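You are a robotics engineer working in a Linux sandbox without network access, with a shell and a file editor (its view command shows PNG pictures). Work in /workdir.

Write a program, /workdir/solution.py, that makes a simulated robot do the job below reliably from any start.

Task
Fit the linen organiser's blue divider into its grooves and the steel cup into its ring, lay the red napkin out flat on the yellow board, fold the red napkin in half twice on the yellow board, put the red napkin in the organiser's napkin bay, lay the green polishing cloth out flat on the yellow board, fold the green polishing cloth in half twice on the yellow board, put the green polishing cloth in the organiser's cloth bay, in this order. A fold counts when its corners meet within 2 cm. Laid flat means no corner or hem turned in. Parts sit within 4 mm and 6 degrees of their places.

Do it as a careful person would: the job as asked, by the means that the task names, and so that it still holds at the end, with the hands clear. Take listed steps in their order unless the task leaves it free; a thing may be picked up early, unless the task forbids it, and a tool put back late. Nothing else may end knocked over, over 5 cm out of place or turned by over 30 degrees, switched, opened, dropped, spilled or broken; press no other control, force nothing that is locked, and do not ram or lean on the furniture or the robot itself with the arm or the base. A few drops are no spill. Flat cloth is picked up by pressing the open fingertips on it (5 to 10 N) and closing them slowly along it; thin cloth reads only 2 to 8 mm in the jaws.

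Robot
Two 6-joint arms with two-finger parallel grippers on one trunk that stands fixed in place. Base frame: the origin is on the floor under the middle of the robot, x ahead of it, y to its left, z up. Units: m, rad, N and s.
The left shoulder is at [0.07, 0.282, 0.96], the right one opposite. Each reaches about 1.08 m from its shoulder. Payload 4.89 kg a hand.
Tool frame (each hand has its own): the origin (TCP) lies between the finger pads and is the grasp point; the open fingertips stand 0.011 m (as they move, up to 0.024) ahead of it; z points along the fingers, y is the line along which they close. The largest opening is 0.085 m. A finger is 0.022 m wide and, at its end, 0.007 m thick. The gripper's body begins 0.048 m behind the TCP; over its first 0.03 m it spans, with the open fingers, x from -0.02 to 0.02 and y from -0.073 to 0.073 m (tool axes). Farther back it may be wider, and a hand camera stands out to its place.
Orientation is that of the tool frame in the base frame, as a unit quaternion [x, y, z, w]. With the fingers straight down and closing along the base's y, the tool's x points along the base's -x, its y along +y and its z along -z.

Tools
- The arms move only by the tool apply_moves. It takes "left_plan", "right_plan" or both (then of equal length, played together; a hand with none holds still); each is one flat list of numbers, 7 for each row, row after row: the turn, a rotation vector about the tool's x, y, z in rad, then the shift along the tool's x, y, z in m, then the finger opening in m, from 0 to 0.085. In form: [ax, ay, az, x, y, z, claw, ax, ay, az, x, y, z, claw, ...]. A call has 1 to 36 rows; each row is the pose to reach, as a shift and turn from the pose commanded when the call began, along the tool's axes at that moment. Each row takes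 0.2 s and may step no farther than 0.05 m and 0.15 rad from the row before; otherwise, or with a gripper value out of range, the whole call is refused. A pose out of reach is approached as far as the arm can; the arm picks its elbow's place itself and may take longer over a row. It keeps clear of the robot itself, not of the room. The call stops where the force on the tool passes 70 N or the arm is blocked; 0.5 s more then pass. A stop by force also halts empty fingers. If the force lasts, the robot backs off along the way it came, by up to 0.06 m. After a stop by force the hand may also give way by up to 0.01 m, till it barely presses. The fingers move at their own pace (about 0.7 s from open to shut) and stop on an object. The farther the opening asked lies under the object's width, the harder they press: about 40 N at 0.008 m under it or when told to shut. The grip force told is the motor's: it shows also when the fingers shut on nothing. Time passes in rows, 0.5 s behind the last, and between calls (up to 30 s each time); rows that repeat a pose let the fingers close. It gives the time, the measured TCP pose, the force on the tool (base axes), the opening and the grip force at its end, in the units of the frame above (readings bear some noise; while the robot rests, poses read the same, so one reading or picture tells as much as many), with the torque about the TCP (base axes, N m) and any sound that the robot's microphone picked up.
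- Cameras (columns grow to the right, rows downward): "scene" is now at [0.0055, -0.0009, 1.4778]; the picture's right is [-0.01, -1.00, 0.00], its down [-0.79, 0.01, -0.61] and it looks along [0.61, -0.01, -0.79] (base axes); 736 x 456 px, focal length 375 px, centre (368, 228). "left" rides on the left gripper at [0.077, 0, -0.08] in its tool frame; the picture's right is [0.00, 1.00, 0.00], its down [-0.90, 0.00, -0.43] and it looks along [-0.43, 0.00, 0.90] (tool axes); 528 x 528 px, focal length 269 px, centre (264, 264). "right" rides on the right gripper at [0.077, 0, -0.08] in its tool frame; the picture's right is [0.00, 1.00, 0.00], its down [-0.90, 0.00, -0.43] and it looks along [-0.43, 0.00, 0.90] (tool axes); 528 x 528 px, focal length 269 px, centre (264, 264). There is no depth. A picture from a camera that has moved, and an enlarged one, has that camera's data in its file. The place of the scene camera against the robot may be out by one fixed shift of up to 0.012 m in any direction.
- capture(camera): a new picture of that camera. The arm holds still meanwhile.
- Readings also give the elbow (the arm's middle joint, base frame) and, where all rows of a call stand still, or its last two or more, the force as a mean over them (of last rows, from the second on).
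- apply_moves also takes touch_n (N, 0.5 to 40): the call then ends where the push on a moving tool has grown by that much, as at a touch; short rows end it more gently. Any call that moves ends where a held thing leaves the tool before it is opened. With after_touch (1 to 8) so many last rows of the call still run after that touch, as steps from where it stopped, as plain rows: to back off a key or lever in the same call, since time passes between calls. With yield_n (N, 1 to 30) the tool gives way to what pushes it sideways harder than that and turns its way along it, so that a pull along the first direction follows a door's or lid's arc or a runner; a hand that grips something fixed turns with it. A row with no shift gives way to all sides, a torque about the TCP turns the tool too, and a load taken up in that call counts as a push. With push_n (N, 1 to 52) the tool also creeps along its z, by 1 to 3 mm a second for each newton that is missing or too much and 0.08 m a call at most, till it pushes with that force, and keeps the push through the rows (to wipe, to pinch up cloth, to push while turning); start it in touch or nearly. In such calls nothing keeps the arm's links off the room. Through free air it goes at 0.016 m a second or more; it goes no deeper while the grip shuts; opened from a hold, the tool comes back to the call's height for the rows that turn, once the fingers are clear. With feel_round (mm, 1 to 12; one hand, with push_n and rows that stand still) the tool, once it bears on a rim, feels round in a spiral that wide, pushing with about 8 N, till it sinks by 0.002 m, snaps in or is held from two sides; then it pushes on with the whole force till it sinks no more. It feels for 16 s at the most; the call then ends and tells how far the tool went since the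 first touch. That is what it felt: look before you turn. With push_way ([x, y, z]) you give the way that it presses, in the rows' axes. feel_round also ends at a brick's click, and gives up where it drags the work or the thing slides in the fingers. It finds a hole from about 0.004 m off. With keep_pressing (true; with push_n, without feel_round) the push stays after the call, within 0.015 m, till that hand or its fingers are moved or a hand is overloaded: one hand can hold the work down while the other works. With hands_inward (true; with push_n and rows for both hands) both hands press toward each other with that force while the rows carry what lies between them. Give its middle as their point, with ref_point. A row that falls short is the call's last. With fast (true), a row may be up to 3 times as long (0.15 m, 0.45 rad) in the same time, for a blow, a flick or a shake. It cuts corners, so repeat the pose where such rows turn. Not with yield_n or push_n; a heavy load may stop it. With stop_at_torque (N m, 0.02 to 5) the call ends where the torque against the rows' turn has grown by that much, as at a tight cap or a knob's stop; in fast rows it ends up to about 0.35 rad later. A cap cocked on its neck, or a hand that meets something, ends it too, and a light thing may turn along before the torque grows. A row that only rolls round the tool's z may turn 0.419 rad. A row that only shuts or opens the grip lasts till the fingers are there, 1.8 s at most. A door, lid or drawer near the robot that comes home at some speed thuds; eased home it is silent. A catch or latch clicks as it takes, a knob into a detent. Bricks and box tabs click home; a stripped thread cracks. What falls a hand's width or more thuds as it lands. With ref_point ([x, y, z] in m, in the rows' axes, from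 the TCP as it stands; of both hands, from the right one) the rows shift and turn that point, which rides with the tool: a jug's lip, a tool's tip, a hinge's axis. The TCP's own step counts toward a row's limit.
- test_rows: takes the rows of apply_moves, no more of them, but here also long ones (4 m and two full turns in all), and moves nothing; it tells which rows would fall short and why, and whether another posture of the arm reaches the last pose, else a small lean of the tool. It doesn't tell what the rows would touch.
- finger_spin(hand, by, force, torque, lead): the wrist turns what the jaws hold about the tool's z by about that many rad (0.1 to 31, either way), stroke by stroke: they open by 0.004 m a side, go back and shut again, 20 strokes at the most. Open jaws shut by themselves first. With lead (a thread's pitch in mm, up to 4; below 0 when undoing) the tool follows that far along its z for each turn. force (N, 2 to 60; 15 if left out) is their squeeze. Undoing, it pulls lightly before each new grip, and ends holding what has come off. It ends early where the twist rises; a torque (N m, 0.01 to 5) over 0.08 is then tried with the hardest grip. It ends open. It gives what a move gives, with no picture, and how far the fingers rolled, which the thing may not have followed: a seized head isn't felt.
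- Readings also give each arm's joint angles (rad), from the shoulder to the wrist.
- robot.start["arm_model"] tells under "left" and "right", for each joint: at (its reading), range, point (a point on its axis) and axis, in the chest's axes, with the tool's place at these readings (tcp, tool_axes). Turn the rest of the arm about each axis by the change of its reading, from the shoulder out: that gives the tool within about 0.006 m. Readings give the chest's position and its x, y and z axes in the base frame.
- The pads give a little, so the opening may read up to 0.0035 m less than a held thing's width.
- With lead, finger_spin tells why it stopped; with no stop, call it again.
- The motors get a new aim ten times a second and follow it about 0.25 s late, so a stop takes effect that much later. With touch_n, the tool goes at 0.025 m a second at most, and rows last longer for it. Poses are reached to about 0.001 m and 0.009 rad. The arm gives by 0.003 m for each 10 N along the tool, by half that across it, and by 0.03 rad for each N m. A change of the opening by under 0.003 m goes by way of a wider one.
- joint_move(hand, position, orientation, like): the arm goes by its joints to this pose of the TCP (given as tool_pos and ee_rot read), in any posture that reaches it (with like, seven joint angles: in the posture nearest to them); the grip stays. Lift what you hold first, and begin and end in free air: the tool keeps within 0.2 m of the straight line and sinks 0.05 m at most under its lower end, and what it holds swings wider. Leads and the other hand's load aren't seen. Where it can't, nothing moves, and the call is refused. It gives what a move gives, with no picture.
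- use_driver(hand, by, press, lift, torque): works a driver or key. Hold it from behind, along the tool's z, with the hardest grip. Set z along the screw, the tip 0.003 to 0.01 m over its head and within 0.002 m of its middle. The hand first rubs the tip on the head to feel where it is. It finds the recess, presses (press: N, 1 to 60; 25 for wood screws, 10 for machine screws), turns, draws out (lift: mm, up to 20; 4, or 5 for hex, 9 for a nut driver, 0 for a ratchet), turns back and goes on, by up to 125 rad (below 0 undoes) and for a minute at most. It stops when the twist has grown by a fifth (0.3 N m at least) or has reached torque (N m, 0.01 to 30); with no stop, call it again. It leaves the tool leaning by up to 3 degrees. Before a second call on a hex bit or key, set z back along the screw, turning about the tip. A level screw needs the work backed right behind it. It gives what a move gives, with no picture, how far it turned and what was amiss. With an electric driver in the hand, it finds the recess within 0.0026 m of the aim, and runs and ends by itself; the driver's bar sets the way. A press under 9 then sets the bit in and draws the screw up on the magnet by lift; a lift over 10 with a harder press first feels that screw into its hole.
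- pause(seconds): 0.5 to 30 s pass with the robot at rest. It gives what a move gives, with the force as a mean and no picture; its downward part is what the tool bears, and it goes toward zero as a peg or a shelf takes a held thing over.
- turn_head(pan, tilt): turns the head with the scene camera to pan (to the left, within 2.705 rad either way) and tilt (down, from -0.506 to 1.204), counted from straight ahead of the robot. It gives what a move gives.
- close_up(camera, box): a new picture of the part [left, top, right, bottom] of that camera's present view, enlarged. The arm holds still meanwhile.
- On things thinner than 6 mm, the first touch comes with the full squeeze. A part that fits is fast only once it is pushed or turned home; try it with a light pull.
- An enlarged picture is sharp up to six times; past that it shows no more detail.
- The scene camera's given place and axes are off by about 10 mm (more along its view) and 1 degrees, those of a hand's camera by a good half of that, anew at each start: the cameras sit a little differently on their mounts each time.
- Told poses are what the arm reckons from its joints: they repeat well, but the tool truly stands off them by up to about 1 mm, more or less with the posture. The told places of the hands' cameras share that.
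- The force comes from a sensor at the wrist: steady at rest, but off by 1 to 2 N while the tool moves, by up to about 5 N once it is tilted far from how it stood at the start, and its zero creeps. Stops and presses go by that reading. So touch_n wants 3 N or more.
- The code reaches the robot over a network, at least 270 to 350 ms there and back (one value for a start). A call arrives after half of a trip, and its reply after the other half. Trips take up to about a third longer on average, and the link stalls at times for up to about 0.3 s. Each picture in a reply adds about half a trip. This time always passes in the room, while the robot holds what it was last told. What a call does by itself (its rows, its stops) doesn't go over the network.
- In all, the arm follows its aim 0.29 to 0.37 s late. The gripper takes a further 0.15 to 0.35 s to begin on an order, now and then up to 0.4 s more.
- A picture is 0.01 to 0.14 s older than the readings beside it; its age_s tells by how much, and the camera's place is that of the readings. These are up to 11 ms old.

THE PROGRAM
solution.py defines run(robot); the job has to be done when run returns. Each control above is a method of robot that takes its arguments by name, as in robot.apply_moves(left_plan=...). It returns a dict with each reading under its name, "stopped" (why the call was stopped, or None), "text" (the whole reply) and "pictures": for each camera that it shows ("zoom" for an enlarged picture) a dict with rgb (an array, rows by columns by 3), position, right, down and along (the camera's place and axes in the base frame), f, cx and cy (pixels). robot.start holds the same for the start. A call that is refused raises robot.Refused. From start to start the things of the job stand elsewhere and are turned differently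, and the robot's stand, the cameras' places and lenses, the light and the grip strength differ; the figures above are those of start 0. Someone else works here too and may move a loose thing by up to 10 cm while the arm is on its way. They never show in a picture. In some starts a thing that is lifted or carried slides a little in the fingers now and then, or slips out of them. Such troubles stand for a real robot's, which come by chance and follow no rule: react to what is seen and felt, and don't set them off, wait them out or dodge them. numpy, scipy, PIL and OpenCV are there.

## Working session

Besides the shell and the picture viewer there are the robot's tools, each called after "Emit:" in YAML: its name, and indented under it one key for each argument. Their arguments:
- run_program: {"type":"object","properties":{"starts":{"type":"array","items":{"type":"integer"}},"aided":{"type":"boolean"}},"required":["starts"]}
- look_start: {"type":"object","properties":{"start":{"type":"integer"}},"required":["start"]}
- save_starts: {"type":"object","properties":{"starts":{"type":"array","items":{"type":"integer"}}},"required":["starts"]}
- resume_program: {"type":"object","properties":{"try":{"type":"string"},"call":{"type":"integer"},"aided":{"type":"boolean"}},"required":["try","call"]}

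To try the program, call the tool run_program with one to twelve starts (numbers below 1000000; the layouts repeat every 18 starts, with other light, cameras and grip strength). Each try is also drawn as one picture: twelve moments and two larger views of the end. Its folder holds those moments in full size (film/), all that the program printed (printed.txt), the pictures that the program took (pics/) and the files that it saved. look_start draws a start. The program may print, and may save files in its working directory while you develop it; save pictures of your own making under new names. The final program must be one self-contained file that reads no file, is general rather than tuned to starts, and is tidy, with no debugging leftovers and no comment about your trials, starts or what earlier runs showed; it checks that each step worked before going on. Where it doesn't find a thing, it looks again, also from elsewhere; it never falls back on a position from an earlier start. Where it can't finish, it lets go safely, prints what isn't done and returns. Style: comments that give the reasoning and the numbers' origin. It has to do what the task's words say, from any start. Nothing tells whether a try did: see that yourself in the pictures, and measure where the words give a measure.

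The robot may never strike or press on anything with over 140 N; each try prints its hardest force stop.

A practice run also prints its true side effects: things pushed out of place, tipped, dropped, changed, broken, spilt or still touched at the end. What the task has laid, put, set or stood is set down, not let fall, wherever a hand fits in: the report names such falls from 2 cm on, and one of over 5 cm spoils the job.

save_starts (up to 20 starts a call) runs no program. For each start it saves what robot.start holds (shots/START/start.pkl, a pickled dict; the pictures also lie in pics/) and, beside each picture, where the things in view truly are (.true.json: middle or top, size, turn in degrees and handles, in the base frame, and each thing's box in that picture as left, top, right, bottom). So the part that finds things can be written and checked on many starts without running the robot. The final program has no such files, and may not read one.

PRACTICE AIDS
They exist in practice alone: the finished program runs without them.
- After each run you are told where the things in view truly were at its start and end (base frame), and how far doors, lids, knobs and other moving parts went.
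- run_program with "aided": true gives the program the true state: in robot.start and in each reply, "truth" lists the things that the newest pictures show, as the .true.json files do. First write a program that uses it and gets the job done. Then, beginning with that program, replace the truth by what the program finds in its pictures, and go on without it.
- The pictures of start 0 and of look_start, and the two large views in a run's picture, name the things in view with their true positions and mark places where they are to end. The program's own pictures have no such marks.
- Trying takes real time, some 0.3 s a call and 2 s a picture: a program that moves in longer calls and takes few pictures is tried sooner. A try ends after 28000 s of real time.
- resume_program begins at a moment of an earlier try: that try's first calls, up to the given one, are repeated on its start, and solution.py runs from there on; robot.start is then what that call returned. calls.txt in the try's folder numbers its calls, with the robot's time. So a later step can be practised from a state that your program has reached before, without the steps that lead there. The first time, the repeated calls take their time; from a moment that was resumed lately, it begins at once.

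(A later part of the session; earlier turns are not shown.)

```bash
cd /workdir; cat solution.py | sed -n 480,950p
```

```text
        return (np.mean(scores, 0) + np.min(scores, 0)) / 2


def lying_cup(views, middle, half):
    """The best place and axis for a cup on its side in a square, and their score from 0 to 1."""
    span = np.arange(-half, half, .004)
    places = np.array([[middle[0] + u, middle[1] + v, CUP_RADIUS + TABLE / 2] for u in span for v in span])
    yaws = np.arange(0, np.pi, np.pi / 24)
    scores = np.array([np.mean([view.side_scores(places, yaw) for view in views], 0) for yaw in yaws])
    turn, index = np.unravel_index(scores.argmax(), scores.shape)
    return flat(places[index]), spin(UP, yaws[turn]) @ U, scores.max()


def cup_rim(views, z, middle, half, step=.001):
    """The best place for the cup's rim at this height in a square, and its score from 0 to 1."""
    scores = np.mean([view.rim_scores(z, middle, half, step) for view in views], 0)
    row, column = np.unravel_index(scores.argmax(), scores.shape)
    return flat(middle) + flat(np.array([column, row]) * step - half), scores.max()


class Eyes:
    """Takes pictures, and finds the board frame and how the hand cameras sit on their mounts."""

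    # Camera place, heading and lean of the survey. Opposite headings tell a camera's own shift
    # from the board's, and the spread of places tells its roll from the board's turn.
    SURVEY = {
        RIGHT: [((.17, -.10, .27), V, 0), ((.26, -.07, .20), V, 0), ((.25, 0, .27), -U, 0), ((.12, .02, .20), U, 0),
                ((.03, 0, .27), U, 0), ((-.06, .04, .24), V, .2)],
        LEFT: [((-.08, -.03, .22), V, 0), ((-.10, 0, .27), U, 0), ((-.03, .18, .27), -V, 0),
               ((.15, .05, .21), -U, -.35), ((-.12, .15, .22), U, 0), ((-.30, .02, .30), U, 0)]}
    OVER_BAYS = (.25, .02, .27), -U, -.2

    def __init__(self, hands):
        self.hands = hands
        self.mounts = {camera: np.zeros(6) for camera in (LEFT, RIGHT, 'scene')}
        self.organiser = None       # (u, v, yaw)
        self.edge = None            # the v of the table's front edge

    def placed(self, view):
        hands = self.hands
        origin = hands.origin - hands.axes @ hands.offset.get(view.camera, np.zeros(3))
        return view.locate(origin, hands.axes, self.mounts[view.camera])

    def snap(self, camera):
        return self.placed(View(camera, self.hands.call('capture', camera=camera)['pictures'][camera]))

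    def look(self, hand, place, way, lean=0.):
        """Bring a hand's camera to this place and take a picture."""
        R = heading(way, lean)
        self.hands.travel({hand: (np.array(place) - R @ CAMERA, R, OPEN)})
        return self.snap(hand)

    def in_organiser(self, place):
        return flat(self.organiser) + spin(UP, self.organiser[2]) @ place

    def sight_board(self):
        """A first board frame from the head camera, good to some 3 cm. The labels tell which way is u."""
        hands, view = self.hands, self.snap('scene')
        heights = np.arange(.55, .95, .002)     # any table's
        for edge in blobs(view.mask('yellow'))[:2]:
            # The board's known size tells its height.
            view.locate(np.zeros(3), np.eye(3), np.zeros(6))
            z = min(heights, key=lambda z: abs(rectangle(view.cast(edge, z))[2].sum() - 2 * BOARD.sum()))
            middle, yaw, size = rectangle(view.cast(edge, z))
            for quarter in range(4 if np.abs(size - 2 * BOARD).max() < .02 else 0):
                origin, axes = middle + UP * z, spin(UP, yaw + quarter * np.pi / 2)
                self.organiser = view.locate(origin, axes, np.zeros(6)).organiser_guess()
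                if self.organiser is not None:
                    hands.origin, hands.axes = origin, axes
                    return True
        return False

    def find_board(self):
        hands = self.hands
        if self.sight_board():
            return
        # The hands may hide the labels: take them up and aside, then look round.
        hands.go({hand: [(flat(hands.pos(hand)) + UP * 1.08, None, None), (np.array([.5, side, 1.08]), None, None)]
                  for hand, side in ((LEFT, .42), (RIGHT, -.5))})
        for pan, tilt in ((0, .9), (-.3, .8), (.3, .8), (-.8, .8), (.8, .8), (0, .6)):
            hands.call('turn_head', pan=pan, tilt=tilt)
            if self.sight_board():
                return
        raise Unfinished('the yellow board and the organiser were not found')

    def touch_board(self):
        """No picture from above tells the board's height from the camera's, so feel it."""
        hands = self.hands
        hands.travel({RIGHT: (np.array([.03, -.04, .07]), heading(V), 0.)})
        for _ in range(3):
            # 4 N is clear of the 2 N that the force reading may be off while the hand moves.
            if hands.go({RIGHT: (hands.pos(RIGHT) - UP * .05, None, None)}, step=.005, touch_n=4):
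                hands.press(RIGHT, 4, 5)
                hands.origin = hands.origin + UP * hands.pos(RIGHT)[2]
                return
        raise Unfinished('the board was not felt where it was seen')

    def touch_edge(self):
        """Feel for the table's front edge with the shut fingertips, from the open side."""
        hands, R = self.hands, spin(U, 1.) @ heading(U)
        hands.travel({RIGHT: (np.array([.12, -BOARD[1] - .07, TABLE - .016]), R, 0.)})
        if not hands.go({RIGHT: (hands.pos(RIGHT) + V * .07, None, None)}, step=.004, touch_n=4):
            raise Unfinished("the table's edge was not felt before the board")
        # What touches is the upper finger's outer edge.
        self.edge = hands.pos(RIGHT)[1] + FINGER * np.cos(1.)
        hands.go({RIGHT: (hands.pos(RIGHT) - V * .02, None, None)})

    def calibrate(self, views):
        """Fit the board frame, the organiser and both camera mounts to the edges in these pictures."""
        hands = self.hands
        origin, axes = hands.origin, hands.axes

        def errors(x, labels, views=views):
            hands.origin, hands.axes = origin + axes @ flat(x), axes @ spin(UP, x[2])
            self.organiser, self.mounts[LEFT], self.mounts[RIGHT] = x[3:6], x[6:12], x[12:18]
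            hands.offset[LEFT] = flat(x[20:])       # the arms may differ by 2 mm; the right one sets the frame
            # Two numbers are how far each camera's blur moves an edge, in pixels.
            return np.concatenate([
                np.r_[self.placed(view).board_errors(), view.label_errors(self.organiser) if labels else []]
                - x[18 + (view.camera == RIGHT)] for view in views])
        # A hand camera's told place is off by some 5 mm, more along its view, and by half a degree.
        spread = [.03, .03, .05] * 2 + [.005, .005, .01, .008, .008, .008] * 2 + [.3, .3, .002, .002]
        # The frame comes first, or the mounts would take up its error. The labels come last: they are
        # narrower than the first frame may be off.
        x = np.zeros(len(spread))
        x[:3] = fit(lambda frame: errors(np.r_[frame, x[3:]], False), x[:3], spread[:3],
                    (60, 60, 50, 40, 30, 30, 25, 25))
        x = fit(lambda x: errors(x, False), x, spread, (25, 25, 20, 20, 15, 12, 8, 5))
        errors(x, False)
        guesses = [guess for guess in (view.organiser_guess() for view in views) if guess is not None]
        if not guesses:
            return False
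        x[3:6] = np.median(guesses, 0)
        x = fit(lambda x: errors(x, True), x, spread, (10, 8, 5, 3, 2, 2, 1.5, 1.5))
        # With a right fit, most points that lie near an edge lie on it, in every picture.
        misfits = [np.abs(errors(x, True, [view])) for view in views]
        return all((misfit < 1.5).sum() > max(20, .5 * (misfit < 10).sum()) for misfit in misfits)

    def survey(self):
        hands = self.hands
        self.find_board()
        hands.park(*HANDS)
        self.touch_board()
        for _ in range(2):
            views = []
            for hand, stations in self.SURVEY.items():
                views += [self.look(hand, *station) for station in stations]
                hands.park(hand)
            if self.calibrate(views):
                return self.touch_edge()
        raise Unfinished('the pictures of the board and the organiser do not agree')

    def read_labels(self, views):
        """The organiser's (u, v, yaw) as these pictures show it, or None. A cloth may cover one label."""
        guesses = [guess for guess in (view.organiser_guess() for view in views) if guess is not None]
        if not guesses:
            return None
        return fit(lambda x: np.concatenate([view.label_errors(x) for view in views]),
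                   np.median(guesses, 0), [.02, .02, .1], (12, 8, 5, 3, 2, 2))

    def find_organiser(self):
        """The organiser is loose, so look anew where it is. Returns the pictures."""
        self.hands.park(LEFT)
        for stations in ((((.17, -.10, .27), V), ((.12, .02, .20), U), self.OVER_BAYS), (((.12, -.05, .36), U),)):
            views = [self.look(RIGHT, *station) for station in stations]
            organiser = self.read_labels(views)
            if organiser is not None:
                self.organiser = organiser
                return views
        raise Unfinished('the organiser was not found')


# ---------------------------------------------------------------- the divider and the cup

class Parts:
    """Fits the two rigid parts. Each has about 1 mm of play in its place."""

    BITE = .027     # how far the fingertips reach down past a part's top; the cup allows 0.028
    HOVER = .055    # the fingertips' height over the grasp, for the last look
    SAG = .021      # how far a part may slide down in the fingers before it is lost
    FRONT = .11     # the u where the organiser's ring begins

    def __init__(self, hands, eyes):
        self.hands, self.eyes = hands, eyes
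        self.keel = None        # the way from the held cup's mouth to its bottom, in the hand's axes
        self.foot = None        # if the cup has fallen, its mouth points away from this place

    def within_reach(self, hand, *holds):
        return all(self.hands.reaches(hand, point + UP * rise, R) for point, R in holds for rise in (0, self.HOVER))

    def take(self, hand, point, R, least, most):
        """Come down on a part and close on it. False if it is not there with the right width.

        The pads give, so the opening may read 3.5 mm under that width.
        """
        hands, claw = self.hands, self.hands.claw[hand]
        hands.go({hand: (point + UP * (self.BITE + .012), R, None)}, hold=1)
        hands.go({hand: (point, R, None)}, step=.005, hold=1, touch_n=6)
        if np.linalg.norm(hands.pos(hand) - point) < .003:
            hands.grip(0, hand)
            if least < hands.gap(hand) < most:
                return True
            hands.grip(claw, hand)
        hands.go({hand: (point + UP * self.HOVER, R, None)})
        return False

    def insert(self, hand, seat, R, depth):
        """Lower the held part into a pocket this deep, till the hand is at `seat`. True if it got there.

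        The organiser is loose, and the divider turns in the fingers under 2 N at one end. Only a hand at
        rest feels so little. So the part sinks by steps of 3 mm, and on the rim it is led round, by once and
        twice its play, till the force is gone.
        """
        hands = self.hands
        aim = seat + UP * (depth + self.SAG)
        for _ in range(2):      # the second move takes out what the first one missed
            hands.go({hand: (aim, R, None)}, step=.01, hold=3)
        free, tried = hands.force(hand)[2], np.zeros(3)
        offsets = [spin(UP, turn * np.pi / 4) @ U * radius for radius in (.0012, .0024) for turn in range(8)]
        while hands.force(hand)[2] - free > .7 or aim[2] > seat[2] + depth - .002:
            if hands.force(hand)[2] - free <= .7:
                aim = aim - UP * .003
            elif offsets:
                tried = offsets.pop(0)
            else:
                return False
            if hands.go({hand: (aim + tried, R, None)}, step=.002, hold=4):
                return False
        hands.go({hand: (seat + tried - UP * .004, None, None)}, step=.004, touch_n=6)
        hands.press(hand, 10, 6)
        return hands.gap(hand) > .001 and hands.pos(hand)[2] - seat[2] < self.SAG

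    def let_go(self, hand, claw):
        hands = self.hands
        hands.go({hand: (hands.pos(hand) + UP * .003, None, None)})
        hands.grip(claw, hand)
        hands.go({hand: (hands.pos(hand) + UP * self.HOVER, None, None)}, step=.02, hold=1)

    def put_back(self, hand, point, R, claw):
        """Stand a part where it was taken from, to take it anew."""
        hands = self.hands
        hands.go({hand: [(flat(hands.pos(hand)) + UP * (point[2] + self.HOVER), None, None),
                         (point + UP * self.HOVER, R, None), (point + UP * .035, R, None)]}, step=.025, hold=2)
        hands.go({hand: (point - UP * .004, R, None)}, step=.004, touch_n=8)
        self.let_go(hand, claw)

    # The divider is held by its faces, with the camera on the side away from the robot: there the
    # camera rises as the hand leans out to reach the grooves.

    def divider_grasp(self, pose, offset, lean):
        turn = spin(UP, pose[2])
        height = DIVIDER_FOOT + 2 * DIVIDER[2] - self.BITE
        return flat(pose) + turn @ U * offset + UP * height, turn @ heading(-U, -lean)

    def divider_hold(self, pose):
        """The hand, and the most central and upright hold, that reaches both the divider and its grooves."""
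        for lean, offset in ((0, 0), (.2, -.01), (.35, -.02), (.5, -.03), (.65, -.05), (.8, -.05)):
            for hand in (RIGHT, LEFT):
                holds = [self.divider_grasp(place, offset, lean) for place in (pose, self.eyes.organiser)]
                if self.within_reach(hand, *holds):
                    return hand, offset, lean
        raise Unfinished('no hand reaches both the divider and its grooves')

    def find_divider(self):
        for hand, place, way in ((LEFT, (-.05, .14, .26), U), (RIGHT, (.15, -.05, .30), V), (LEFT, (-.2, .05, .33), U)):
            self.hands.park(*set(HANDS) - {hand})
            pose = self.eyes.look(hand, place, way).upright_divider(DIVIDER_FOOT)
            if pose is not None:
                return pose
        raise Unfinished('the divider was not found standing')

    def seat_divider(self, hand, offset, lean):
        """Carry the divider over its grooves, a little above the walls, and lower it in. True if it went in."""
        hands, eyes, rise = self.hands, self.eyes, UP * (WALL + self.SAG)
        height = hands.pos(hand)[2] + FLOOR - DIVIDER_FOOT
        hands.go({hand: (hands.pos(hand) + rise, None, None)}, step=.025)
        for _ in range(3):
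            seat, R = self.divider_grasp(eyes.organiser, offset, lean)
            seat[2] = height
            hands.go({hand: (seat + rise, R, None)}, step=.025, hold=2)
            seen = eyes.read_labels([eyes.snap(hand)])
            if seen is None or not hands.holds(hand):
                return False
            if np.abs((seen - eyes.organiser) / [.004, .004, .03]).max() < 1:       # what one picture can tell
                return self.insert(hand, seat, R, WALL - FLOOR)
            eyes.organiser = seen       # it has been moved
        return False

    def divider_seated(self, hand):
        """Whether the divider's top edge runs between the labels and ends where it should."""
        view = self.eyes.snap(hand)
        seen = self.eyes.read_labels([view])
        return seen is not None and abs(view.divider_ends(seen, FLOOR)[1] - DIVIDER[0]) < .004

    def fit_divider(self):
        hands, eyes = self.hands, self.eyes
        pose = None
        for _ in range(8):
            pose = self.find_divider() if pose is None else pose
            hand, offset, lean = self.divider_hold(pose)
            hands.park(*set(HANDS) - {hand})
            point, R = self.divider_grasp(pose, offset, lean)
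            hands.travel({hand: (point + UP * self.HOVER, R, .06)})
            view = eyes.snap(hand)
            aim, pose = pose, view.upright_divider(DIVIDER_FOOT)
            if pose is None or np.linalg.norm((pose - aim)[:2]) > .01:
                continue
            ends = view.divider_ends(pose, DIVIDER_FOOT)
            if abs(ends[1] - ends[0] - 2 * DIVIDER[0]) < .005:
                pose += spin(UP, pose[2]) @ U * ends.mean()
            point, R = self.divider_grasp(pose, offset, lean)
            if not self.take(hand, point, R, .001, .008):
                continue
            point, R = hands.pos(hand), hands.rot(hand)
            if self.seat_divider(hand, (point - flat(pose)) @ spin(UP, pose[2]) @ U, lean):
                self.let_go(hand, .04)
                if self.divider_seated(hand):
                    return
            elif hands.holds(hand):
                self.put_back(hand, point, R, .06)
            eyes.find_organiser()
            pose = None
        raise Unfinished('the divider would not go into its grooves')

    # The cup is held across, with the hand leaning straight away from its arm's base if need be.

    def under(self, place):
        """The height of what the cup rests on. One that has slipped out may be in the organiser."""
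        return FLOOR if place[0] > self.FRONT else ground(place)

    def cup_grasp(self, hand, place, foot, lean):
        return flat(place) + UP * (foot + CUP_HEIGHT - self.BITE), heading(self.hands.outward(hand, place), lean)

    def cup_hold(self, place):
        for lean in (0, .15, .3, .45, .6):
            for hand in HANDS:
                holds = [self.cup_grasp(hand, at, TABLE, lean) for at in (place, self.eyes.in_organiser(RING))]
                if self.within_reach(hand, *holds):
                    return hand, lean
        raise Unfinished('no hand reaches both the cup and its ring')

    def find_cup(self):
        """Where the cup is, the way its mouth points, and whether the green hem is at its wall.

        Only the cup's rim is a circle of its size in the same place from two sides.
        """
        for hand, middle, half in ((LEFT, (-.11, .17), .14), (LEFT, (-.1, .05), .25), (RIGHT, (.18, .05), .18)):
            self.hands.park(*set(HANDS) - {hand})
            views = [self.eyes.look(hand, (middle[0] - .06, middle[1] + side, .16 + half), U) for side in (-.05, .03)]
            (place, score), mouth = cup_rim(views, TABLE + CUP_HEIGHT, middle, half), UP
            found = score > .55
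            if not found and self.foot is not None:
                place, mouth, score = lying_cup(views, middle, half)
                found, mouth = score > .28, mouth * np.sign(mouth @ (place - self.foot))
            if found:
                cloth, rim = views[1].cloth('green'), place + flat(mouth) * CUP_HEIGHT / 2
                return place, mouth, cloth is not None and np.linalg.norm(cloth - rim, axis=1).min() < CUP_RADIUS + .008
        raise Unfinished('the cup was not found')

    def take_cup(self, hand, place, R):
        """Aim anew from right above the cup and take it. Returns the grasp point, or None."""
        hands, height = self.hands, self.under(place) + CUP_HEIGHT
        hands.park(*set(HANDS) - {hand})
        hands.travel({hand: (place + UP * (height - self.BITE + self.HOVER), R, OPEN)})
        place, score = cup_rim([self.eyes.snap(hand)], height, place, .012, .0004)
        point, self.keel = place + UP * (height - self.BITE), -UP @ R
        return point if score > .45 and self.take(hand, point, R, .044, .054) else None

    def lead_cup(self, hand, goals, **options):
        """Move the cup, unless it has slipped out. True if it is still held."""
        hands = self.hands
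        if hands.gap(hand) > .04:
            hands.go({hand: goals}, **options)      # this ends where the cup leaves the fingers
            self.foot = hands.pos(hand) + hands.rot(hand) @ self.keel * .3
        return hands.gap(hand) > .04

    def set_down_cup(self, hand, R, height):
        """Put the cup on a free spot of the board, where the fingertips are about this high."""
        spot = np.array([-.07, .04, height])
        beside = np.array([self.hands.pos(hand)[0], spot[1], .06])      # by way of here, it keeps off the cloths
        self.lead_cup(hand, [(beside, None, None), (flat(spot) + UP * .056, R, None)], step=.015, hold=1)
        self.lead_cup(hand, (spot - UP * .012, None, None), step=.004, touch_n=5)
        self.let_go(hand, OPEN)

    def draw_cup(self, place):
        """Hold the green cloth down with the right hand, and draw the lying cup out from under its hem."""
        hands, pin, away = self.hands, place + np.array([-.06, -.11, TABLE]), np.array([0, -.06, .1])
        hands.travel({RIGHT: (pin + away, heading(V, .6), .02)}, hold=0)
        hands.go({RIGHT: [(pin + UP * height, None, None) for height in (.025, .015, .008)]}, hold=1)
        hands.press(RIGHT, 8, 6)
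        self.lead_cup(LEFT, [(hands.pos(LEFT) + U * x + UP * .012, None, None) for x in (.04, .125)],
                      step=.005, touch_n=8)
        hands.go({RIGHT: (pin + away, None, None)}, step=.025)
        hands.park(RIGHT)

    def free_cup(self, place):
        """A hem that is caught on the cup would come along with it, but it slides off over the rim.

        So tip the cup toward the cloth, draw it away, and stand it on the board.
        """
        hands = self.hands
        lean = next((lean for lean in (.5, .4, .3) if hands.reaches(LEFT, place + UP * .1, heading(-U, lean))), .2)
        R, tilt = heading(-U, lean), lean + .9      # past a lean of 0.9 the forearm nears the table
        point = self.take_cup(LEFT, place, R)
        if point is None:
            return
        edge = flat(point) - U * CUP_RADIUS + UP * TABLE
        turns = [(edge + [.04 * part, 0, .003 + .012 * part], spin(-V, tilt * part)) for part in np.linspace(0, 1, 15)]
        if self.lead_cup(LEFT, [(pivot + turn @ (point - edge), turn @ R, None) for pivot, turn in turns]):
            self.draw_cup(place)
        self.set_down_cup(LEFT, R, CUP_HEIGHT - self.BITE)

    def raise_cup(self, place, mouth, caught):
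        """Stand up a fallen cup. It is taken from its mouth's side, so that the hand ends up above it.

        If no hand gets there, it is taken from above, and laid down with its mouth toward the robot.
        """
        hands, holds = self.hands, [(-mouth, lean) for lean in (0, .3, -.3)]
        if place[0] + mouth[0] * .07 < self.FRONT:
            holds.insert(0, (mouth, -.9))
        for (way, lean), hand in product(holds, HANDS):
            point, R = place + UP * (self.under(place) + CUP_RADIUS - .008 * np.cos(lean)), heading(way, lean)
            if self.within_reach(hand, (point, R)):
                break
        else:
            raise Unfinished('no hand reaches the fallen cup')
        hands.park(*set(HANDS) - {hand})
        hands.travel({hand: (point + UP * self.HOVER, R, OPEN)})
        if not self.take(hand, point, R, .044, .054):
            return
        self.keel = -mouth @ R
        if way is mouth:
            if self.lead_cup(hand, (flat(point) + UP * .043, None, None), step=.01) and caught and hand == LEFT:
                self.draw_cup(place)
            self.set_down_cup(hand, heading(U + V, np.pi / 2 + lean), CUP_HEIGHT / 2)
        else:
            self.lead_cup(hand, (flat(point) + UP * .06, None, None), step=.01)
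            self.set_down_cup(hand, heading(U, lean), CUP_RADIUS - .008)

    def seat_cup(self, place):
        """Take the standing cup to its ring. True if it is seen there afterwards."""
        hands, eyes = self.hands, self.eyes
        eyes.find_organiser()
        hand, lean = self.cup_hold(place)
        R = self.cup_grasp(hand, place, TABLE, lean)[1]
        point = self.take_cup(hand, place, R)
        if point is None:
            return False
        seat, turned = self.cup_grasp(hand, eyes.in_organiser(RING), FLOOR, lean)
        rise = UP * (RING_TOP + self.SAG)
        if not self.lead_cup(hand, [(flat(point) + UP * seat[2] + rise, None, None), (seat + rise, turned, None)],
                             step=.02, hold=1):
            self.let_go(hand, OPEN)
            return False
        if not self.insert(hand, seat, turned, RING_TOP - FLOOR):
            self.put_back(hand, point, R, OPEN)
            return False
        self.let_go(hand, OPEN)
        place, score = cup_rim([eyes.snap(hand)], FLOOR + CUP_HEIGHT, seat, .012, .0004)
        eyes.find_organiser()
        return score > .45 and np.linalg.norm(place - eyes.in_organiser(RING)) < .005

    def fit_cup(self):
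        for _ in range(10):
            place, mouth, caught = self.find_cup()
            if not mouth[2]:
                self.raise_cup(place, mouth, caught)
            elif caught:
                self.free_cup(place)
            elif self.seat_cup(place):
                return
```

```bash
cd /workdir; cat solution.py | sed -n 950,1420p
```

```text
                return
        raise Unfinished('the cup would not go into its ring')


# ---------------------------------------------------------------- the cloths

def corners_of(outline, angle):
    """The outline's corners, by their sides in the turned frame: (-, -), (+, -), (+, +), (-, +).

    Blur rounds a corner off by about a pixel, 2 mm, which is added again.
    """
    ways = np.array([-U - V, U - V, U + V, V - U]) @ spin(UP, angle).T
    return outline[(outline @ ways.T).argmax(0)] + ways * .002


def slant(outline, edge):
    """How far most of the outline is turned from the board's edges. What hangs off the table is left out."""
    chords = np.roll(outline, -12, 0) - np.roll(outline, 12, 0)
    chords = chords[(outline[:, 1] > edge + .005) & (outline[:, 0] > outline[:, 0].max() - .2)]
    return np.angle(np.sum((chords[:, 0] + 1j * chords[:, 1]) ** 4)) / 4


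def pose_of(corners):
    """The middle of four corners, and how far their sides are turned."""
    sides = np.roll(corners, -1, 0) - corners
    return corners.mean(0), bearing(sides[0] - sides[2] + np.cross(sides[1] - sides[3], UP))


def measures(corners, length, width):
    """Whether the corners make this rectangle, to the 2 cm that the job allows."""
    sides = np.linalg.norm(np.roll(corners, -1, 0) - corners, axis=1)
    diagonals = np.linalg.norm(corners[:2] - corners[2:], axis=1)
    misses = np.r_[np.sort(sides) - [width, width, length, length], diagonals - np.hypot(length, width)]
    return np.abs(misses).max() < .025


def short(claw):
    """How far the fingertips stand behind their shut place at this opening."""
    return TIP - np.interp(claw, (0, .02, .04, .06, OPEN), (TIP, .0237, .0222, .0185, .011))


def rolled(roll):
    """Tool axes with the fingers swung from straight down toward +v, closing in that same plane."""
    return spin(U, roll) @ heading(U)


class Cloths:
    """Lays out, folds and stows the cloths.

    A pinch leaves a lasting crease, which shortens the cloth and spoils the folds. So a cloth is
    slid till a hem sticks out over the table's edge, and is taken there with a finger on each face.
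    """

    PRESS = 7           # newtons: amid the 5 to 10 at which fingertips carry flat cloth along
    OVERHANG = .022     # a longer hem droops too steeply to be scooped up
    BITE = .019         # how much of it comes between the pads
    SPOT = np.array([.015, -.005, 0])   # where an open cloth lies: all on the board, and far from the other one
    # A folded-over layer settles aside as it is let go, the thicker green one more. These (u, v) aims make up for it.
    FIRST_AIM = {'red': (-.003, .002), 'green': (-.009, .002)}
    SECOND_AIM = {'red': (.002, -.002), 'green': (.006, -.002)}
    # The way that a packet is drawn into its bay, from v. For the cloth bay, the cup bars the other one.
    STOW_TURN = {'red': -np.pi / 2, 'green': 0.}
    # Where that stroke begins and ends, sideways. The green packet's lowest layer flares as it hangs, and a
    # slanted stroke combs it outward, where a straight one may roll it under.
    SLANT = {'red': (0, 0), 'green': (-.022, .007)}

    def __init__(self, hands, eyes):
        self.hands, self.eyes = hands, eyes
        self.view = None        # the last picture of the cloth in work
        self.outline = None     # its outline there
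        self.corners = None     # and its corners

    def find(self, colour, first=RIGHT):
        """The cloth's outline. The right camera sees all of the board, the left one the table before it."""
        stations = {RIGHT: ((0, -.11, .34), V), LEFT: ((-.30, 0, .33), U)}
        for hand in sorted(HANDS, key=lambda hand: hand != first):
            self.hands.park(*set(HANDS) - {hand})
            self.view = self.eyes.look(hand, *stations[hand])
            outline = self.view.cloth(colour)
            if outline is not None:
                return outline
        raise Unfinished(f'the {colour} cloth was not found')

    def look(self, colour, first=RIGHT):
        self.outline = self.find(colour, first)
        self.corners = corners_of(self.outline, slant(self.outline, self.eyes.edge))
        return self.corners

    def alight(self, hand, point, R, claw):
        """Bring the open fingertips to 5 mm over a point of the cloth."""
        hands = self.hands
        hands.park(*set(HANDS) - {hand})
        point = flat(point) + UP * (ground(point) - short(claw))
        hands.travel({hand: (point + UP * .08, R, claw)}, hold=0)
        hands.go({hand: [(point + UP * height, R, claw) for height in (.04, .025, .015, .009, .005)]}, hold=1)

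    def rise(self, hand):
        self.hands.go({hand: (self.hands.pos(hand) + UP * .05, None, None)}, step=.025)

    def slide(self, hand, point, R, legs, claw=OPEN):
        """Press the open fingertips on a point, and draw the cloth along. Each leg is a place and a turn."""
        hands = self.hands
        self.alight(hand, point, R, claw)
        stops = [flat(hands.pos(hand))] * 4
        for place, angle in legs:
            change = np.r_[place[:2], angle] - stops[-1]
            rows = int(max(np.linalg.norm(change[:2]) / .012, abs(change[2]) / .06)) + 2
            stops += list(stops[-1] + np.outer(np.arange(1, rows + 1) / rows, change))
        stops += stops[-1:]
        for first in range(0, len(stops), ROWS):
            height = hands.pos(hand)[2]
            hands.play({hand: [(np.array([u, v, height]), spin(UP, angle) @ R, claw)
                               for u, v, angle in stops[first:first + ROWS]]}, push_n=self.PRESS)
        self.rise(hand)

    def scoop(self, hand, u, roll=1., claw=.06, droop=.028):
        """Take the hem that sticks out over the table's edge. True if the fingers hold it.

        Shut on straight, the drooping hem would buckle. So the lower finger first rises along the
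        table's face till it carries the hem, and then stays where it is while the upper one comes down.
        """
        hands, R = self.hands, rolled(roll)

        def lower_tip(v, z, claw):
            tip = np.array([u, self.eyes.edge + v, TABLE + z])
            return tip + R[:, 2] * short(claw) + R[:, 1] * claw / 2, R, claw
        hands.travel({hand: lower_tip(-.028, -droop, claw)}, hold=0)
        hands.go({hand: lower_tip(-.004, -droop, claw)}, step=.01, hold=1)
        shutting = [lower_tip(-.003, .001, left) for left in np.linspace(claw - .01, 0, round(claw / .0101))]
        hands.go({hand: [lower_tip(-.004, 0, claw)] + shutting}, step=.008, hold=1)
        hands.grip(0, hand)
        if hands.holds(hand):
            return True
        self.draw_out(hand)
        return False

    def draw_out(self, *holding, claw=.012):
        """Open a little, and draw the lower finger out from under the hem."""
        hands = self.hands
        hands.grip(claw, *holding)
        back = {hand: -V * np.sign(hands.rot(hand)[1, 2]) for hand in holding}
        hands.go({hand: [(hands.pos(hand) + back[hand] * x + UP * z, None, None) for x, z in ((.03, .003), (.04, .04))]
                  for hand in holding}, step=.008)

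    def carry(self, grips, stops, step=.02, hold=0):
        """Move the hands through stops of (v, z, roll), each one counted from its own point."""
        return self.hands.go({hand: [(point + [0, v, z], rolled(roll), None) for v, z, roll in stops]
                              for hand, point in grips.items()}, step=step, hold=hold)

    def make_room(self):
        """Draw the green cloth back if it reaches into the red one's place, as it may after freeing the cup."""
        outline, corner = self.find('green', LEFT), self.SPOT + (V - U) * (CLOTHS['red'] / 2 + .008)
        over = outline[outline[:, 1] < corner[1], 0].max(initial=-1) - corner[0]
        if over > 0:
            middle = outline.mean(0)
            self.slide(LEFT, middle, heading(U), [(middle - U * (over + .005), 0)])

    def sweep(self, side, first, last):
        """Press the left fingertips on the cloth, and move the one on this side by 4 mm a row. The other stays."""
        point, R = self.hands.pos(LEFT), self.hands.rot(LEFT)
        claws = np.r_[[first] * 3, np.linspace(first, last, int(abs(last - first) / .004) + 1), [last] * 4]
        # The fingers are a row late. A row without any shift would wait for them, hence the 0.4 mm.
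        shifts = [(.0004 * (row % 2), side * (late - first) / 2, short(late) - short(first))
                  for row, late in enumerate(np.r_[first, claws])]
        self.hands.play({LEFT: [(point + R @ shift, R, claw) for shift, claw in zip(shifts, claws)]}, push_n=self.PRESS)

    def hop(self, point, angle, side, path):
        """Pinch a dart into the hem, and lift it along the path. True if the fingers had hold of it.

        The dart runs across the hem, so its crease shortens no layer of the folds.
        """
        hands, claw = self.hands, .05       # between fingers under 40 mm apart, the cloth may not buckle
        self.alight(LEFT, point - V * side * claw / 2, spin(UP, angle) @ heading(U), claw)
        self.sweep(side, claw, 0)
        hands.grip(0, LEFT)
        held = hands.holds(LEFT)
        if held:
            hands.go({LEFT: [(flat(hands.pos(LEFT)) + shift, None, None) for shift in path]}, step=.01, hold=1)
        self.sweep(side, 0, claw + .006)
        self.rise(LEFT)
        return held

    def hang_out(self, corners, green):
        """Slide the red cloth toward the table's edge, till its inner corner is near v = 0.01. True if it was moved.

        Some 60 mm then hang down. Their weight keeps the hem taut as it passes the board's corner;
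        that of 130 mm would draw the cloth off the table. `green` is the v where the other cloth begins.
        """
        edge = self.eyes.edge
        if corners[1, 1] < edge - .008:     # the outer corner hardly droops, so it tells where the inner one is
            out = min(.05, corners[1, 1] + CLOTHS['red'] - .01)
        elif corners[2, 1] > green + .015:
            out = min(.03, corners[2, 1] - .01)
        else:                               # the inner corner is hidden
            out = .025
        # The dart is made before the board's edge, and over 30 mm of hem ahead of it would turn under.
        back = np.clip(corners[2, 0] + BOARD[0] - .016, 0, .02)
        if out > .005:
            point = np.array([corners[:, 0].mean(), edge + out + .016, 0])
            self.slide(LEFT, point, heading(V), [(point - V * out - U * back, 0)])
        return out > .005

    def cross_edge(self, colour):
        """Bring the +u hem up on the board, whose edge is a wall to it.

        A lifted dart clears some 80 mm of the hem to each side. The hem's outer end passes beside the
        board, so one dart near its inner end will do.
        """
        step, side = -BOARD[0], 1 if colour == 'red' else -1
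        for attempt in range(4):
            corners, outline = self.look(colour, LEFT), self.outline
            angle = bearing(corners[2] - corners[1]) - np.pi / 2
            hem = outline[((outline - corners[1]) @ spin(UP, angle) @ U > -.014)
                          & (outline[:, 1] > corners[1, 1] + .02) & (np.abs(outline[:, 1]) < BOARD[1])]
            if hem[:, 0].min(initial=1) > step + .002:
                return
            if colour == 'red':     # the green cloth overlaps it, and must stay out of the pinch
                green = self.view.cloth('green')
                green = 1 if green is None else green[green[:, 0] > step - .05, 1].min(initial=1)
                if attempt == 0 and self.hang_out(corners, green):
                    continue
                v = min(np.clip(-.025, corners[2, 1] - .045, corners[2, 1] - .015), green - .012)
            else:
                v = corners[1, 1] + .015
            # The dart is 18 mm behind the hem, but both fingers must stand on one side of the board's edge.
            u = hem[np.abs(hem[:, 1] - v + side * .025).argmin(), 0]
            u = (u if u > step + .035 else min(u, step - .025 * abs(angle))) - .018
            # The hem lands while it moves away from its inner corner, which then trails and cannot turn under.
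            if colour == 'red':
                path = (0, .005, .055), (.06, .025, .055), (.095, .005, .012), (.10, .005, .004)
            else:
                far = max(step + .07 - u, .05)
                path = (0, -.005, .04), (far - .035, -.05, .04), (far - .005, -.035, .012), (far, -.035, .004)
            if self.hop(np.array([u, v, 0]), angle, side, path):
                return
        raise Unfinished(f"the {colour} cloth could not be lifted over the board's edge")

    def lay_out(self, colour):
        """Bring the open cloth to the middle of the board by stages, with a look after each.

        It is always pulled by its leading hem. Pushed or turned while a hem hangs off the table, it would buckle.
        """
        size, step, edge, hand = CLOTHS[colour], -BOARD[0], self.eyes.edge, LEFT
        if colour == 'red':
            self.make_room()
        self.cross_edge(colour)
        for _ in range(6):
            corners = self.look(colour, hand)
            angle = bearing(corners[2] - corners[1]) - np.pi / 2
            middle, ahead, hand = corners.mean(0), spin(UP, angle) @ U, RIGHT
            lead = corners[1:3].mean(0) - ahead * .025
            if middle[1] > .04:                     # first into line with the board
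                point = corners[:2].mean(0) + V * .035
                self.slide(LEFT, point, heading(V), [(point - V * (middle[1] + .01), 0)])
                hand = LEFT
            elif middle[0] > step + .08:            # last, when it is mostly on the board, into place
                middle, angle = pose_of(corners)
                if (np.abs(corners[:, :2]) < BOARD - .002).all() and abs(angle) < .1:
                    # A turned-in corner or hem shortens a side, a diagonal or the area.
                    area = cv2.contourArea(np.float32(self.outline[:, :2]))
                    if measures(corners, size, size) and area > .88 * size ** 2:
                        return
                    break
                if corners[:2, 1].min() < edge + .005:      # what hangs off the table is not seen
                    middle = corners[2:].mean(0) - spin(UP, angle) @ V * size / 2
                lead = unit(self.SPOT - middle) * min(.08, 2 * np.linalg.norm(self.SPOT - middle))
                self.slide(RIGHT, middle + lead, spin(UP, angle) @ heading(V),
                           [(self.SPOT + lead @ spin(UP, angle), -angle)])
            elif lead[0] < step + .015:             # too little of it is on the board for both fingers to stand there
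                self.slide(LEFT, lead - U * .05, heading(U), [(lead - U * .02, 0)])
                hand = LEFT
            else:
                self.slide(RIGHT, lead, spin(UP, angle) @ heading(U),
                           [((self.SPOT[0] + size / 2 - .03, lead[1]), -.6 * angle)])
        raise Unfinished(f'the {colour} cloth would not lie flat on the board')

    def present(self, colour, u, quarters=0):
        """Turn the cloth, and slide it till its -v hem sticks out over the table's edge. Returns its corners."""
        hem, corners, turn = self.eyes.edge - self.OVERHANG, np.roll(self.corners, quarters, 0), quarters * np.pi / 2
        lengths = np.linalg.norm(corners[[3, 2]] - corners[:2], axis=1)
        packet = lengths.mean() < .2
        for _ in range(5):
            if packet:      # its fold is stiff, and stands out straight
                middle, angle = corners.mean(0), bearing(corners[1] - corners[0])
            else:           # its hem droops, so the far corners and the sides' lengths tell where that is
                far = corners[[3, 2]]
                corners[:2] = far + [unit(side) * length for side, length in zip(corners[:2] - far, lengths)]
                middle, angle = pose_of(corners)
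                if np.linalg.norm(far[1] - far[0]) > .2:    # it is open, and will fold between its sides' middles
                    angle = bearing(corners[1:3].sum(0) - corners[::3].sum(0))
            misses = corners[:2, 1] - hem
            if abs(corners[:2, 0].mean() - u) < .012 and abs(misses.mean()) < .005 and np.abs(misses).max() < .009:
                return corners
            end = np.array([u, hem, 0]) + (middle - corners[:2].mean(0)) @ spin(UP, angle)
            legs = [(0 * U, -angle)] if turn else []
            self.slide(RIGHT, middle, spin(UP, angle + turn) @ heading(V), legs + [(end, -angle)],
                       .05 if packet else OPEN)     # wider, a finger would land on the packet's raised fold
            corners, turn = self.look(colour), 0.
        raise Unfinished(f"the {colour} cloth's hem would not come to the table's edge")

    def retreat(self, colour):
        """After a missed scoop, slide the cloth back from the table's edge, to measure it anew."""
        middle = self.look(colour).mean(0)
        self.slide(RIGHT, middle, heading(V), [(middle * U, 0)])
        self.look(colour)

    def fold_once(self, colour):
        """Lift the cloth by two corners, lay its free hem down, and lay the held hem on that one."""
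        hands, edge, size = self.hands, self.eyes.edge, CLOTHS[colour]
        for _ in range(3):
            corners = self.present(colour, .01)
            grips = {LEFT: corners[0, 0] + .018, RIGHT: corners[1, 0] - .018}
            # This pose swings the right shoulder out of the place where the left wrist goes to scoop.
            hands.travel({RIGHT: (np.array([grips[RIGHT], .03, .15]), rolled(.9), .06)}, hold=0)
            if self.scoop(LEFT, grips[LEFT]):
                self.carry({LEFT: U * grips[LEFT]}, [(edge, .004, .5)])
                if self.scoop(RIGHT, grips[RIGHT]):
                    break
                self.draw_out(LEFT)
            self.retreat(colour)
        else:
            raise Unfinished(f'the {colour} cloth could not be taken by its corners')
        hang, hem = size - self.BITE, -size / 4
        points = {hand: U * (u - .007) for hand, u in grips.items()}       # the corners are to lie well on the yellow
        # Drawn in over the table's edge, the free hem is stroked backward and cannot turn under.
        self.carry(points, [(edge + .007, .03, .5), (-.12, .15, .4), (-.12, hang + .02, .3),
                            (edge - .033, hang + .02, .3), (edge - .033, hang - .035, .3)], hold=2)
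        # The fold forms where the hands turn back, so they stop there and cut no corner.
        self.carry(points, [(hem + .06, hang - .035, .3), (hem + .15, hang - .123, .3)], .013)
        self.carry(points, [(hem + .085, .07, .35)], .013, 2)
        # Each hand's camera now sees the free corner that it has to meet.
        shifts = {}
        for index, (hand, corner) in enumerate(zip(HANDS, corners)):
            free = np.array([corner[0], hem, 0])
            outline = self.eyes.snap(hand).cloth(colour, free[:2] - (.15, .05), free[:2] + (.15, .08), 2000)
            if outline is not None:
                free = corners_of(outline, 0)[index]
            shifts[hand] = (free - corner)[:2] + self.FIRST_AIM[colour]
        across = np.mean([shift[0] for shift in shifts.values()])
        hands.go({hand: [(np.array([grips[hand] + across, edge + shift[1] + v, z]), rolled(.9), None)
                         for v, z in ((.02, .035), (.003, .019))] for hand, shift in shifts.items()}, step=.01, hold=1)
        self.draw_out(*grips)
        if not measures(self.look(colour), size, size / 2):
            raise Unfinished(f"the {colour} cloth's first fold is not true")

    def fold_again(self, colour):
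        """Carry one end of the strip over onto the other. If the strip hung, its two layers would splay."""
        size, quarters = CLOTHS[colour], -1
        for _ in range(3):
            corners, quarters = self.present(colour, -.066, quarters), 0
            # Held off its middle, the end droops to one side and stays curled. Only the left hand
            # can roll over, and it reaches no farther than u = -0.058.
            grip = min(corners[:2, 0].mean() + .003, -.058)
            near = self.outline[np.abs(self.outline[:, 1] + BOARD[1] - .009) < .005, 0].min()
            self.hands.park(RIGHT)
            if self.scoop(LEFT, grip):
                across, along = self.SECOND_AIM[colour]
                start = self.eyes.edge - .003
                end = corners[3, 1] - (start - corners[0, 1]) + along
                # The arc is flatter than a half circle, so that it leaves the other end lying still.
                radius = (end - start) / 2
                self.carry({LEFT: U * grip}, [(start + radius * (1 - np.cos(angle)), .8 * radius * np.sin(angle), roll)
                                              for angle, roll in np.linspace((.3, 1.), (2.6, -.9), 9)], .015)
                self.carry({LEFT: U * (grip + corners[3, 0] - near + across)}, [(end, .019, -.9)], .01, 1)
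                self.draw_out(LEFT)
                self.look(colour)
                if np.abs(rectangle(self.outline)[2] - size / 2 - .01).max() < .028:      # its height enlarges it
                    return
            self.retreat(colour)
            if not measures(self.corners, size, size / 2):
                break
        raise Unfinished(f"the {colour} cloth's second fold is not true")

    def over_bay(self, colour, aside, way, z, roll, swing=0.):
        """A goal for the right hand, from a bay's middle. `way` runs to the wall that the packet is drawn over."""
        turn = spin(UP, self.eyes.organiser[2] + self.STOW_TURN[colour])
        point = self.eyes.in_organiser(BAYS[colour]) + turn @ [aside, way, z]
        return point, spin(UP, swing) @ turn @ rolled(roll), None

    def lay_down(self, colour):
        """Draw the hanging packet in over its bay's far wall, which strokes the free hems backward.

        The wall is at 0.085, and the hems may hang 15 mm behind the fingertips. One that came down
        inside would turn under.
        """
        hands, goal, (first, last) = self.hands, partial(self.over_bay, colour), self.SLANT[colour]
        clear = WALL + CLOTHS[colour] / 2 - self.BITE       # the height at which the hems pass the wall
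        for stance in ((.7, 0), (.9, 0), (1.1, 0), (1.1, -.2)):     # each is more in the arm's line, to reach farther
            beyond = goal(first, .105, clear + .02, *stance)
            if hands.reaches(RIGHT, *beyond[:2]):
                break
        hands.go({RIGHT: [goal(0, -.02, .18, .7), beyond]}, step=.02, hold=2)
        far = np.linalg.norm(flat(hands.pos(RIGHT)) - goal(first, 0, 0, 0)[0]) - .002       # as far as the arm got
        hands.go({RIGHT: [goal(first, far, clear - .015, *stance), goal(last, .03, WALL + .06, .7),
                          goal(last, -.032, .042, .55)]}, step=.01, hold=1)

    def stow(self, colour):
        """Take the packet by the middle of its last fold, which keeps the layers in line, and lay it in its bay."""
        hands, edge = self.hands, self.eyes.edge
        self.eyes.find_organiser()
        # Four flat layers read up to 5 mm. More is a fold that stands on edge in the jaws, and leaves the
        # inner layers loose. The last try takes what it gets.
        for most in (.0058, .0058, OPEN):
            grip = self.present(colour, .075)[:2, 0].mean()
            if self.scoop(RIGHT, grip, 1.2, OPEN, .015):
                if hands.gap(RIGHT) < most:
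                    break
                self.draw_out(RIGHT, claw=.03)
            self.retreat(colour)
        else:
            raise Unfinished(f'the folded {colour} cloth could not be taken')
        self.carry({RIGHT: U * grip}, [(edge + .007, .03, 1.), (-.14, .18, .7)])
        self.lay_down(colour)
        # The lower finger stays nearly still as the hand opens, and is then drawn out along itself.
        hands.go({RIGHT: (hands.pos(RIGHT) + hands.rot(RIGHT)[:, 1] * .008, None, .024)}, hold=3)
        hands.go({RIGHT: [self.over_bay(colour, self.SLANT[colour][1], way, z, .55)
                          for way, z in ((-.041, .072), (-.05, .12))]}, step=.008, hold=1)
        if not self.stowed(colour, self.eyes.look(RIGHT, *self.eyes.OVER_BAYS)):
            raise Unfinished(f'the {colour} cloth does not lie folded in its bay')

    def stowed(self, colour, view):
        bay, half = self.eyes.in_organiser(BAYS[colour])[:2], CLOTHS[colour] / 2
        outline = view.cloth(colour, bay - .13, bay + .13)
        if outline is None:
            return False
        # Off the board, the pale border is added all round, and the packet's height enlarges it too.
        middle, _, size = rectangle(outline)
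        return np.abs(middle[:2] - bay).max() < .04 and half - .03 < size[1] and size[0] < half + .065


# ---------------------------------------------------------------- the job

def withdraw(hands):
    """Set down on the board whatever a hand still holds, and take both hands clear."""
    for hand, u in ((RIGHT, .08), (LEFT, -.08)):
        if hands.holds(hand):
            hands.travel({hand: (U * u + UP * hands.CLEAR, hands.rot(hand), 0.)})
            hands.go({hand: (U * u, None, None)}, step=.005, touch_n=5)
            hands.grip(OPEN, hand)
        hands.park(hand)


def run(robot):
    hands = Hands(robot)
    eyes = Eyes(hands)
    parts, cloths = Parts(hands, eyes), Cloths(hands, eyes)
    steps = {'find the board and the organiser': eyes.survey,
             'fit the divider': parts.fit_divider,
             'fit the cup': parts.fit_cup}
    for colour, name in (('red', 'the red napkin'), ('green', 'the green cloth')):
        steps[f'lay out {name}'] = partial(cloths.lay_out, colour)
        steps[f'fold {name} once'] = partial(cloths.fold_once, colour)
        steps[f'fold {name} again'] = partial(cloths.fold_again, colour)
        steps[f'put {name} in its bay'] = partial(cloths.stow, colour)
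    for done, step in enumerate(steps.values()):
        try:
            step()
        except Exception as reason:     # whatever it was, the hands still have to let go
            print(f'Stopped: {reason}. Not done: {", ".join(list(steps)[done:])}.')
            break
    try:
        if eyes.organiser is not None:      # before that there is no board frame, and nothing is held
            withdraw(hands)
    except (Unfinished, robot.Refused) as reason:
        print(f'The hands could not be taken clear: {reason}.')
```

View /workdir/runs/093_start242/film.png

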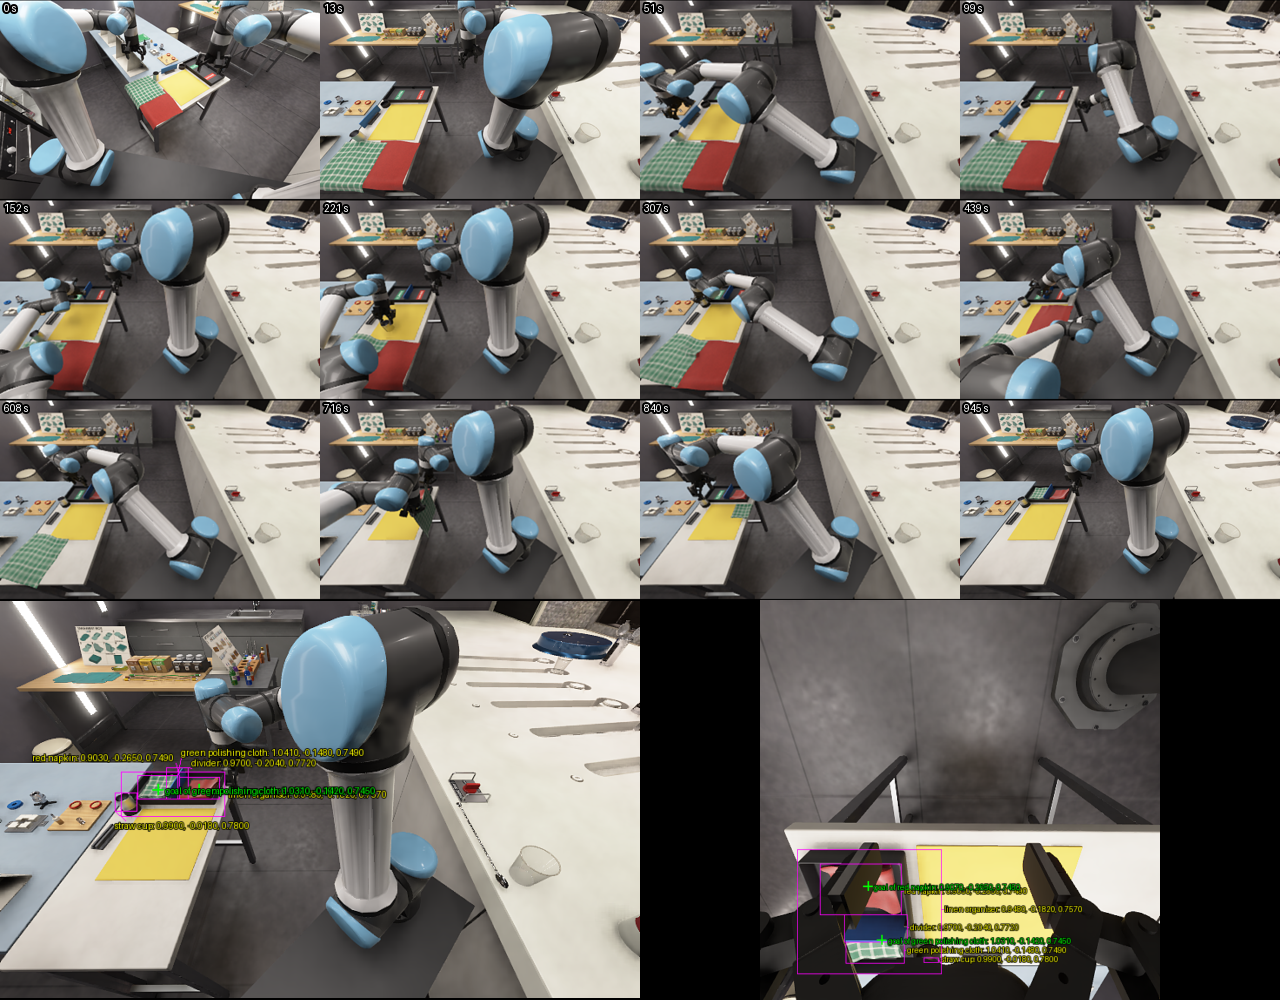

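```bash
cd /workdir; for s in runs/093_start*; do echo "$s $(tail -1 $s/calls.txt) : $(ls $s/pics/*.png | wc -l) pics: $(ls $s/pics | grep png | sed 's/^[0-9]*_//; s/.png//; s/left/L/; s/right/R/; s/scene/S/' | tr -d '\n')"; done; cat runs/093_start242/pics/$(ls runs/093_start242/pics | grep json | sed -n 20p); ls runs/093_start242/film; grep -v -E 'apply_moves$|capture$|turn_head$' runs/093_start*/calls.txt | head
```

```text
runs/093_start238 323 839.0 s apply_moves : 66 pics: LRSSRRRRRRLLLLLLLRRRLLLLLRRRRRRRRLLLLRRRLRRRRRRRRRLLLRRLRRRRRRRRRR
runs/093_start239 321 823.8 s apply_moves : 64 pics: LRSSRRRRRRLLLLLLLRRRLLRRRRRRRRLLLLRRRLRRRRRRRRRLLLRRRLRRRRRRRRRR
runs/093_start240 314 822.5 s apply_moves : 64 pics: LRSSRRRRRRLLLLLLLLLLLLRRRLLRRRLLLLRRRLRRRRRRRRRLLLRRRLRRRRRRRRRR
runs/093_start241 344 880.8 s apply_moves : 72 pics: LRSSRRRRRRLLLLLLLRRRLLLLLRRRRLLRRRRRRRRLLLLRRRLRRRRRRRRRLLLRRLRRRRRRRRRR
runs/093_start242 366 944.8 s apply_moves : 75 pics: LRSSSSSSRRRRRRLLLLLLLLLLLLLLLRRRRRRRRLLLLRRRLRRRRRRRRRLLLLRRLRRRRRRRRRRRRRR
runs/093_start243 342 896.5 s apply_moves : 69 pics: LRSSRRRRRRLLLLLLLLLLLLLLLRRRLLRRRLLLLRRRLRRRRRRRRRRLLLLRRRLRRRRRRRRRR
runs/093_start244 329 865.8 s apply_moves : 66 pics: LRSSRRRRRRLLLLLLLLLLLLLLLRRRLLRRRLLLLRRRLRRRRRRRRRLLLRRLRRRRRRRRRR
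runs/093_start245 322 834.4 s apply_moves : 66 pics: LRSSRRRRRRLLLLLLLRRRLLLLLRRRRRRRRLLLLRRRLRRRRRRRRRLLLRRLRRRRRRRRRR
runs/093_start246 330 892.4 s apply_moves : 67 pics: LRSSRRRRRRLLLLLLLRRRLLLLLRRRLLRRRLLLLRRRLRRRRRRRRRLLLLRRLRRRRRRRRRR
runs/093_start247 337 904.3 s apply_moves : 66 pics: LRSSRRRRRRLLLLLLLLLLLLLLLRRRLLRRRLLLLRRRLRRRRRRRRRLLLRRLRRRRRRRRRR
runs/093_start248 350 883.3 s apply_moves : 72 pics: LRSSRRRRRRLLLLLLLRRRLLLLLRRRRLLRRRRRRRRLLLLRRRLRRRRRRRRRLLLRRLRRRRRRRRRR
runs/093_start249 335 876.6 s apply_moves : 66 pics: LRSSRRRRRRLLLLLLLRRRLLLLLRRRLLRRRLLLLRRRLRRRRRRRRRLLLRRLRRRRRRRRRR
{"position": [0.5445, 0.1815, 1.044], "right": [0.7179, 0.696, -0.0011], "down": [0.6289, -0.648, 0.4295], "along": [0.2982, -0.3091, -0.9031], "f": 269.4, "cx": 264.0, "cy": 264.0, "age_s": 0.045}00_0s.png
01_13s.png
02_51s.png
03_99s.png
04_152s.png
05_221s.png
06_307s.png
07_439s.png
08_608s.png
09_716s.png
10_840s.png
11_945s.png
```

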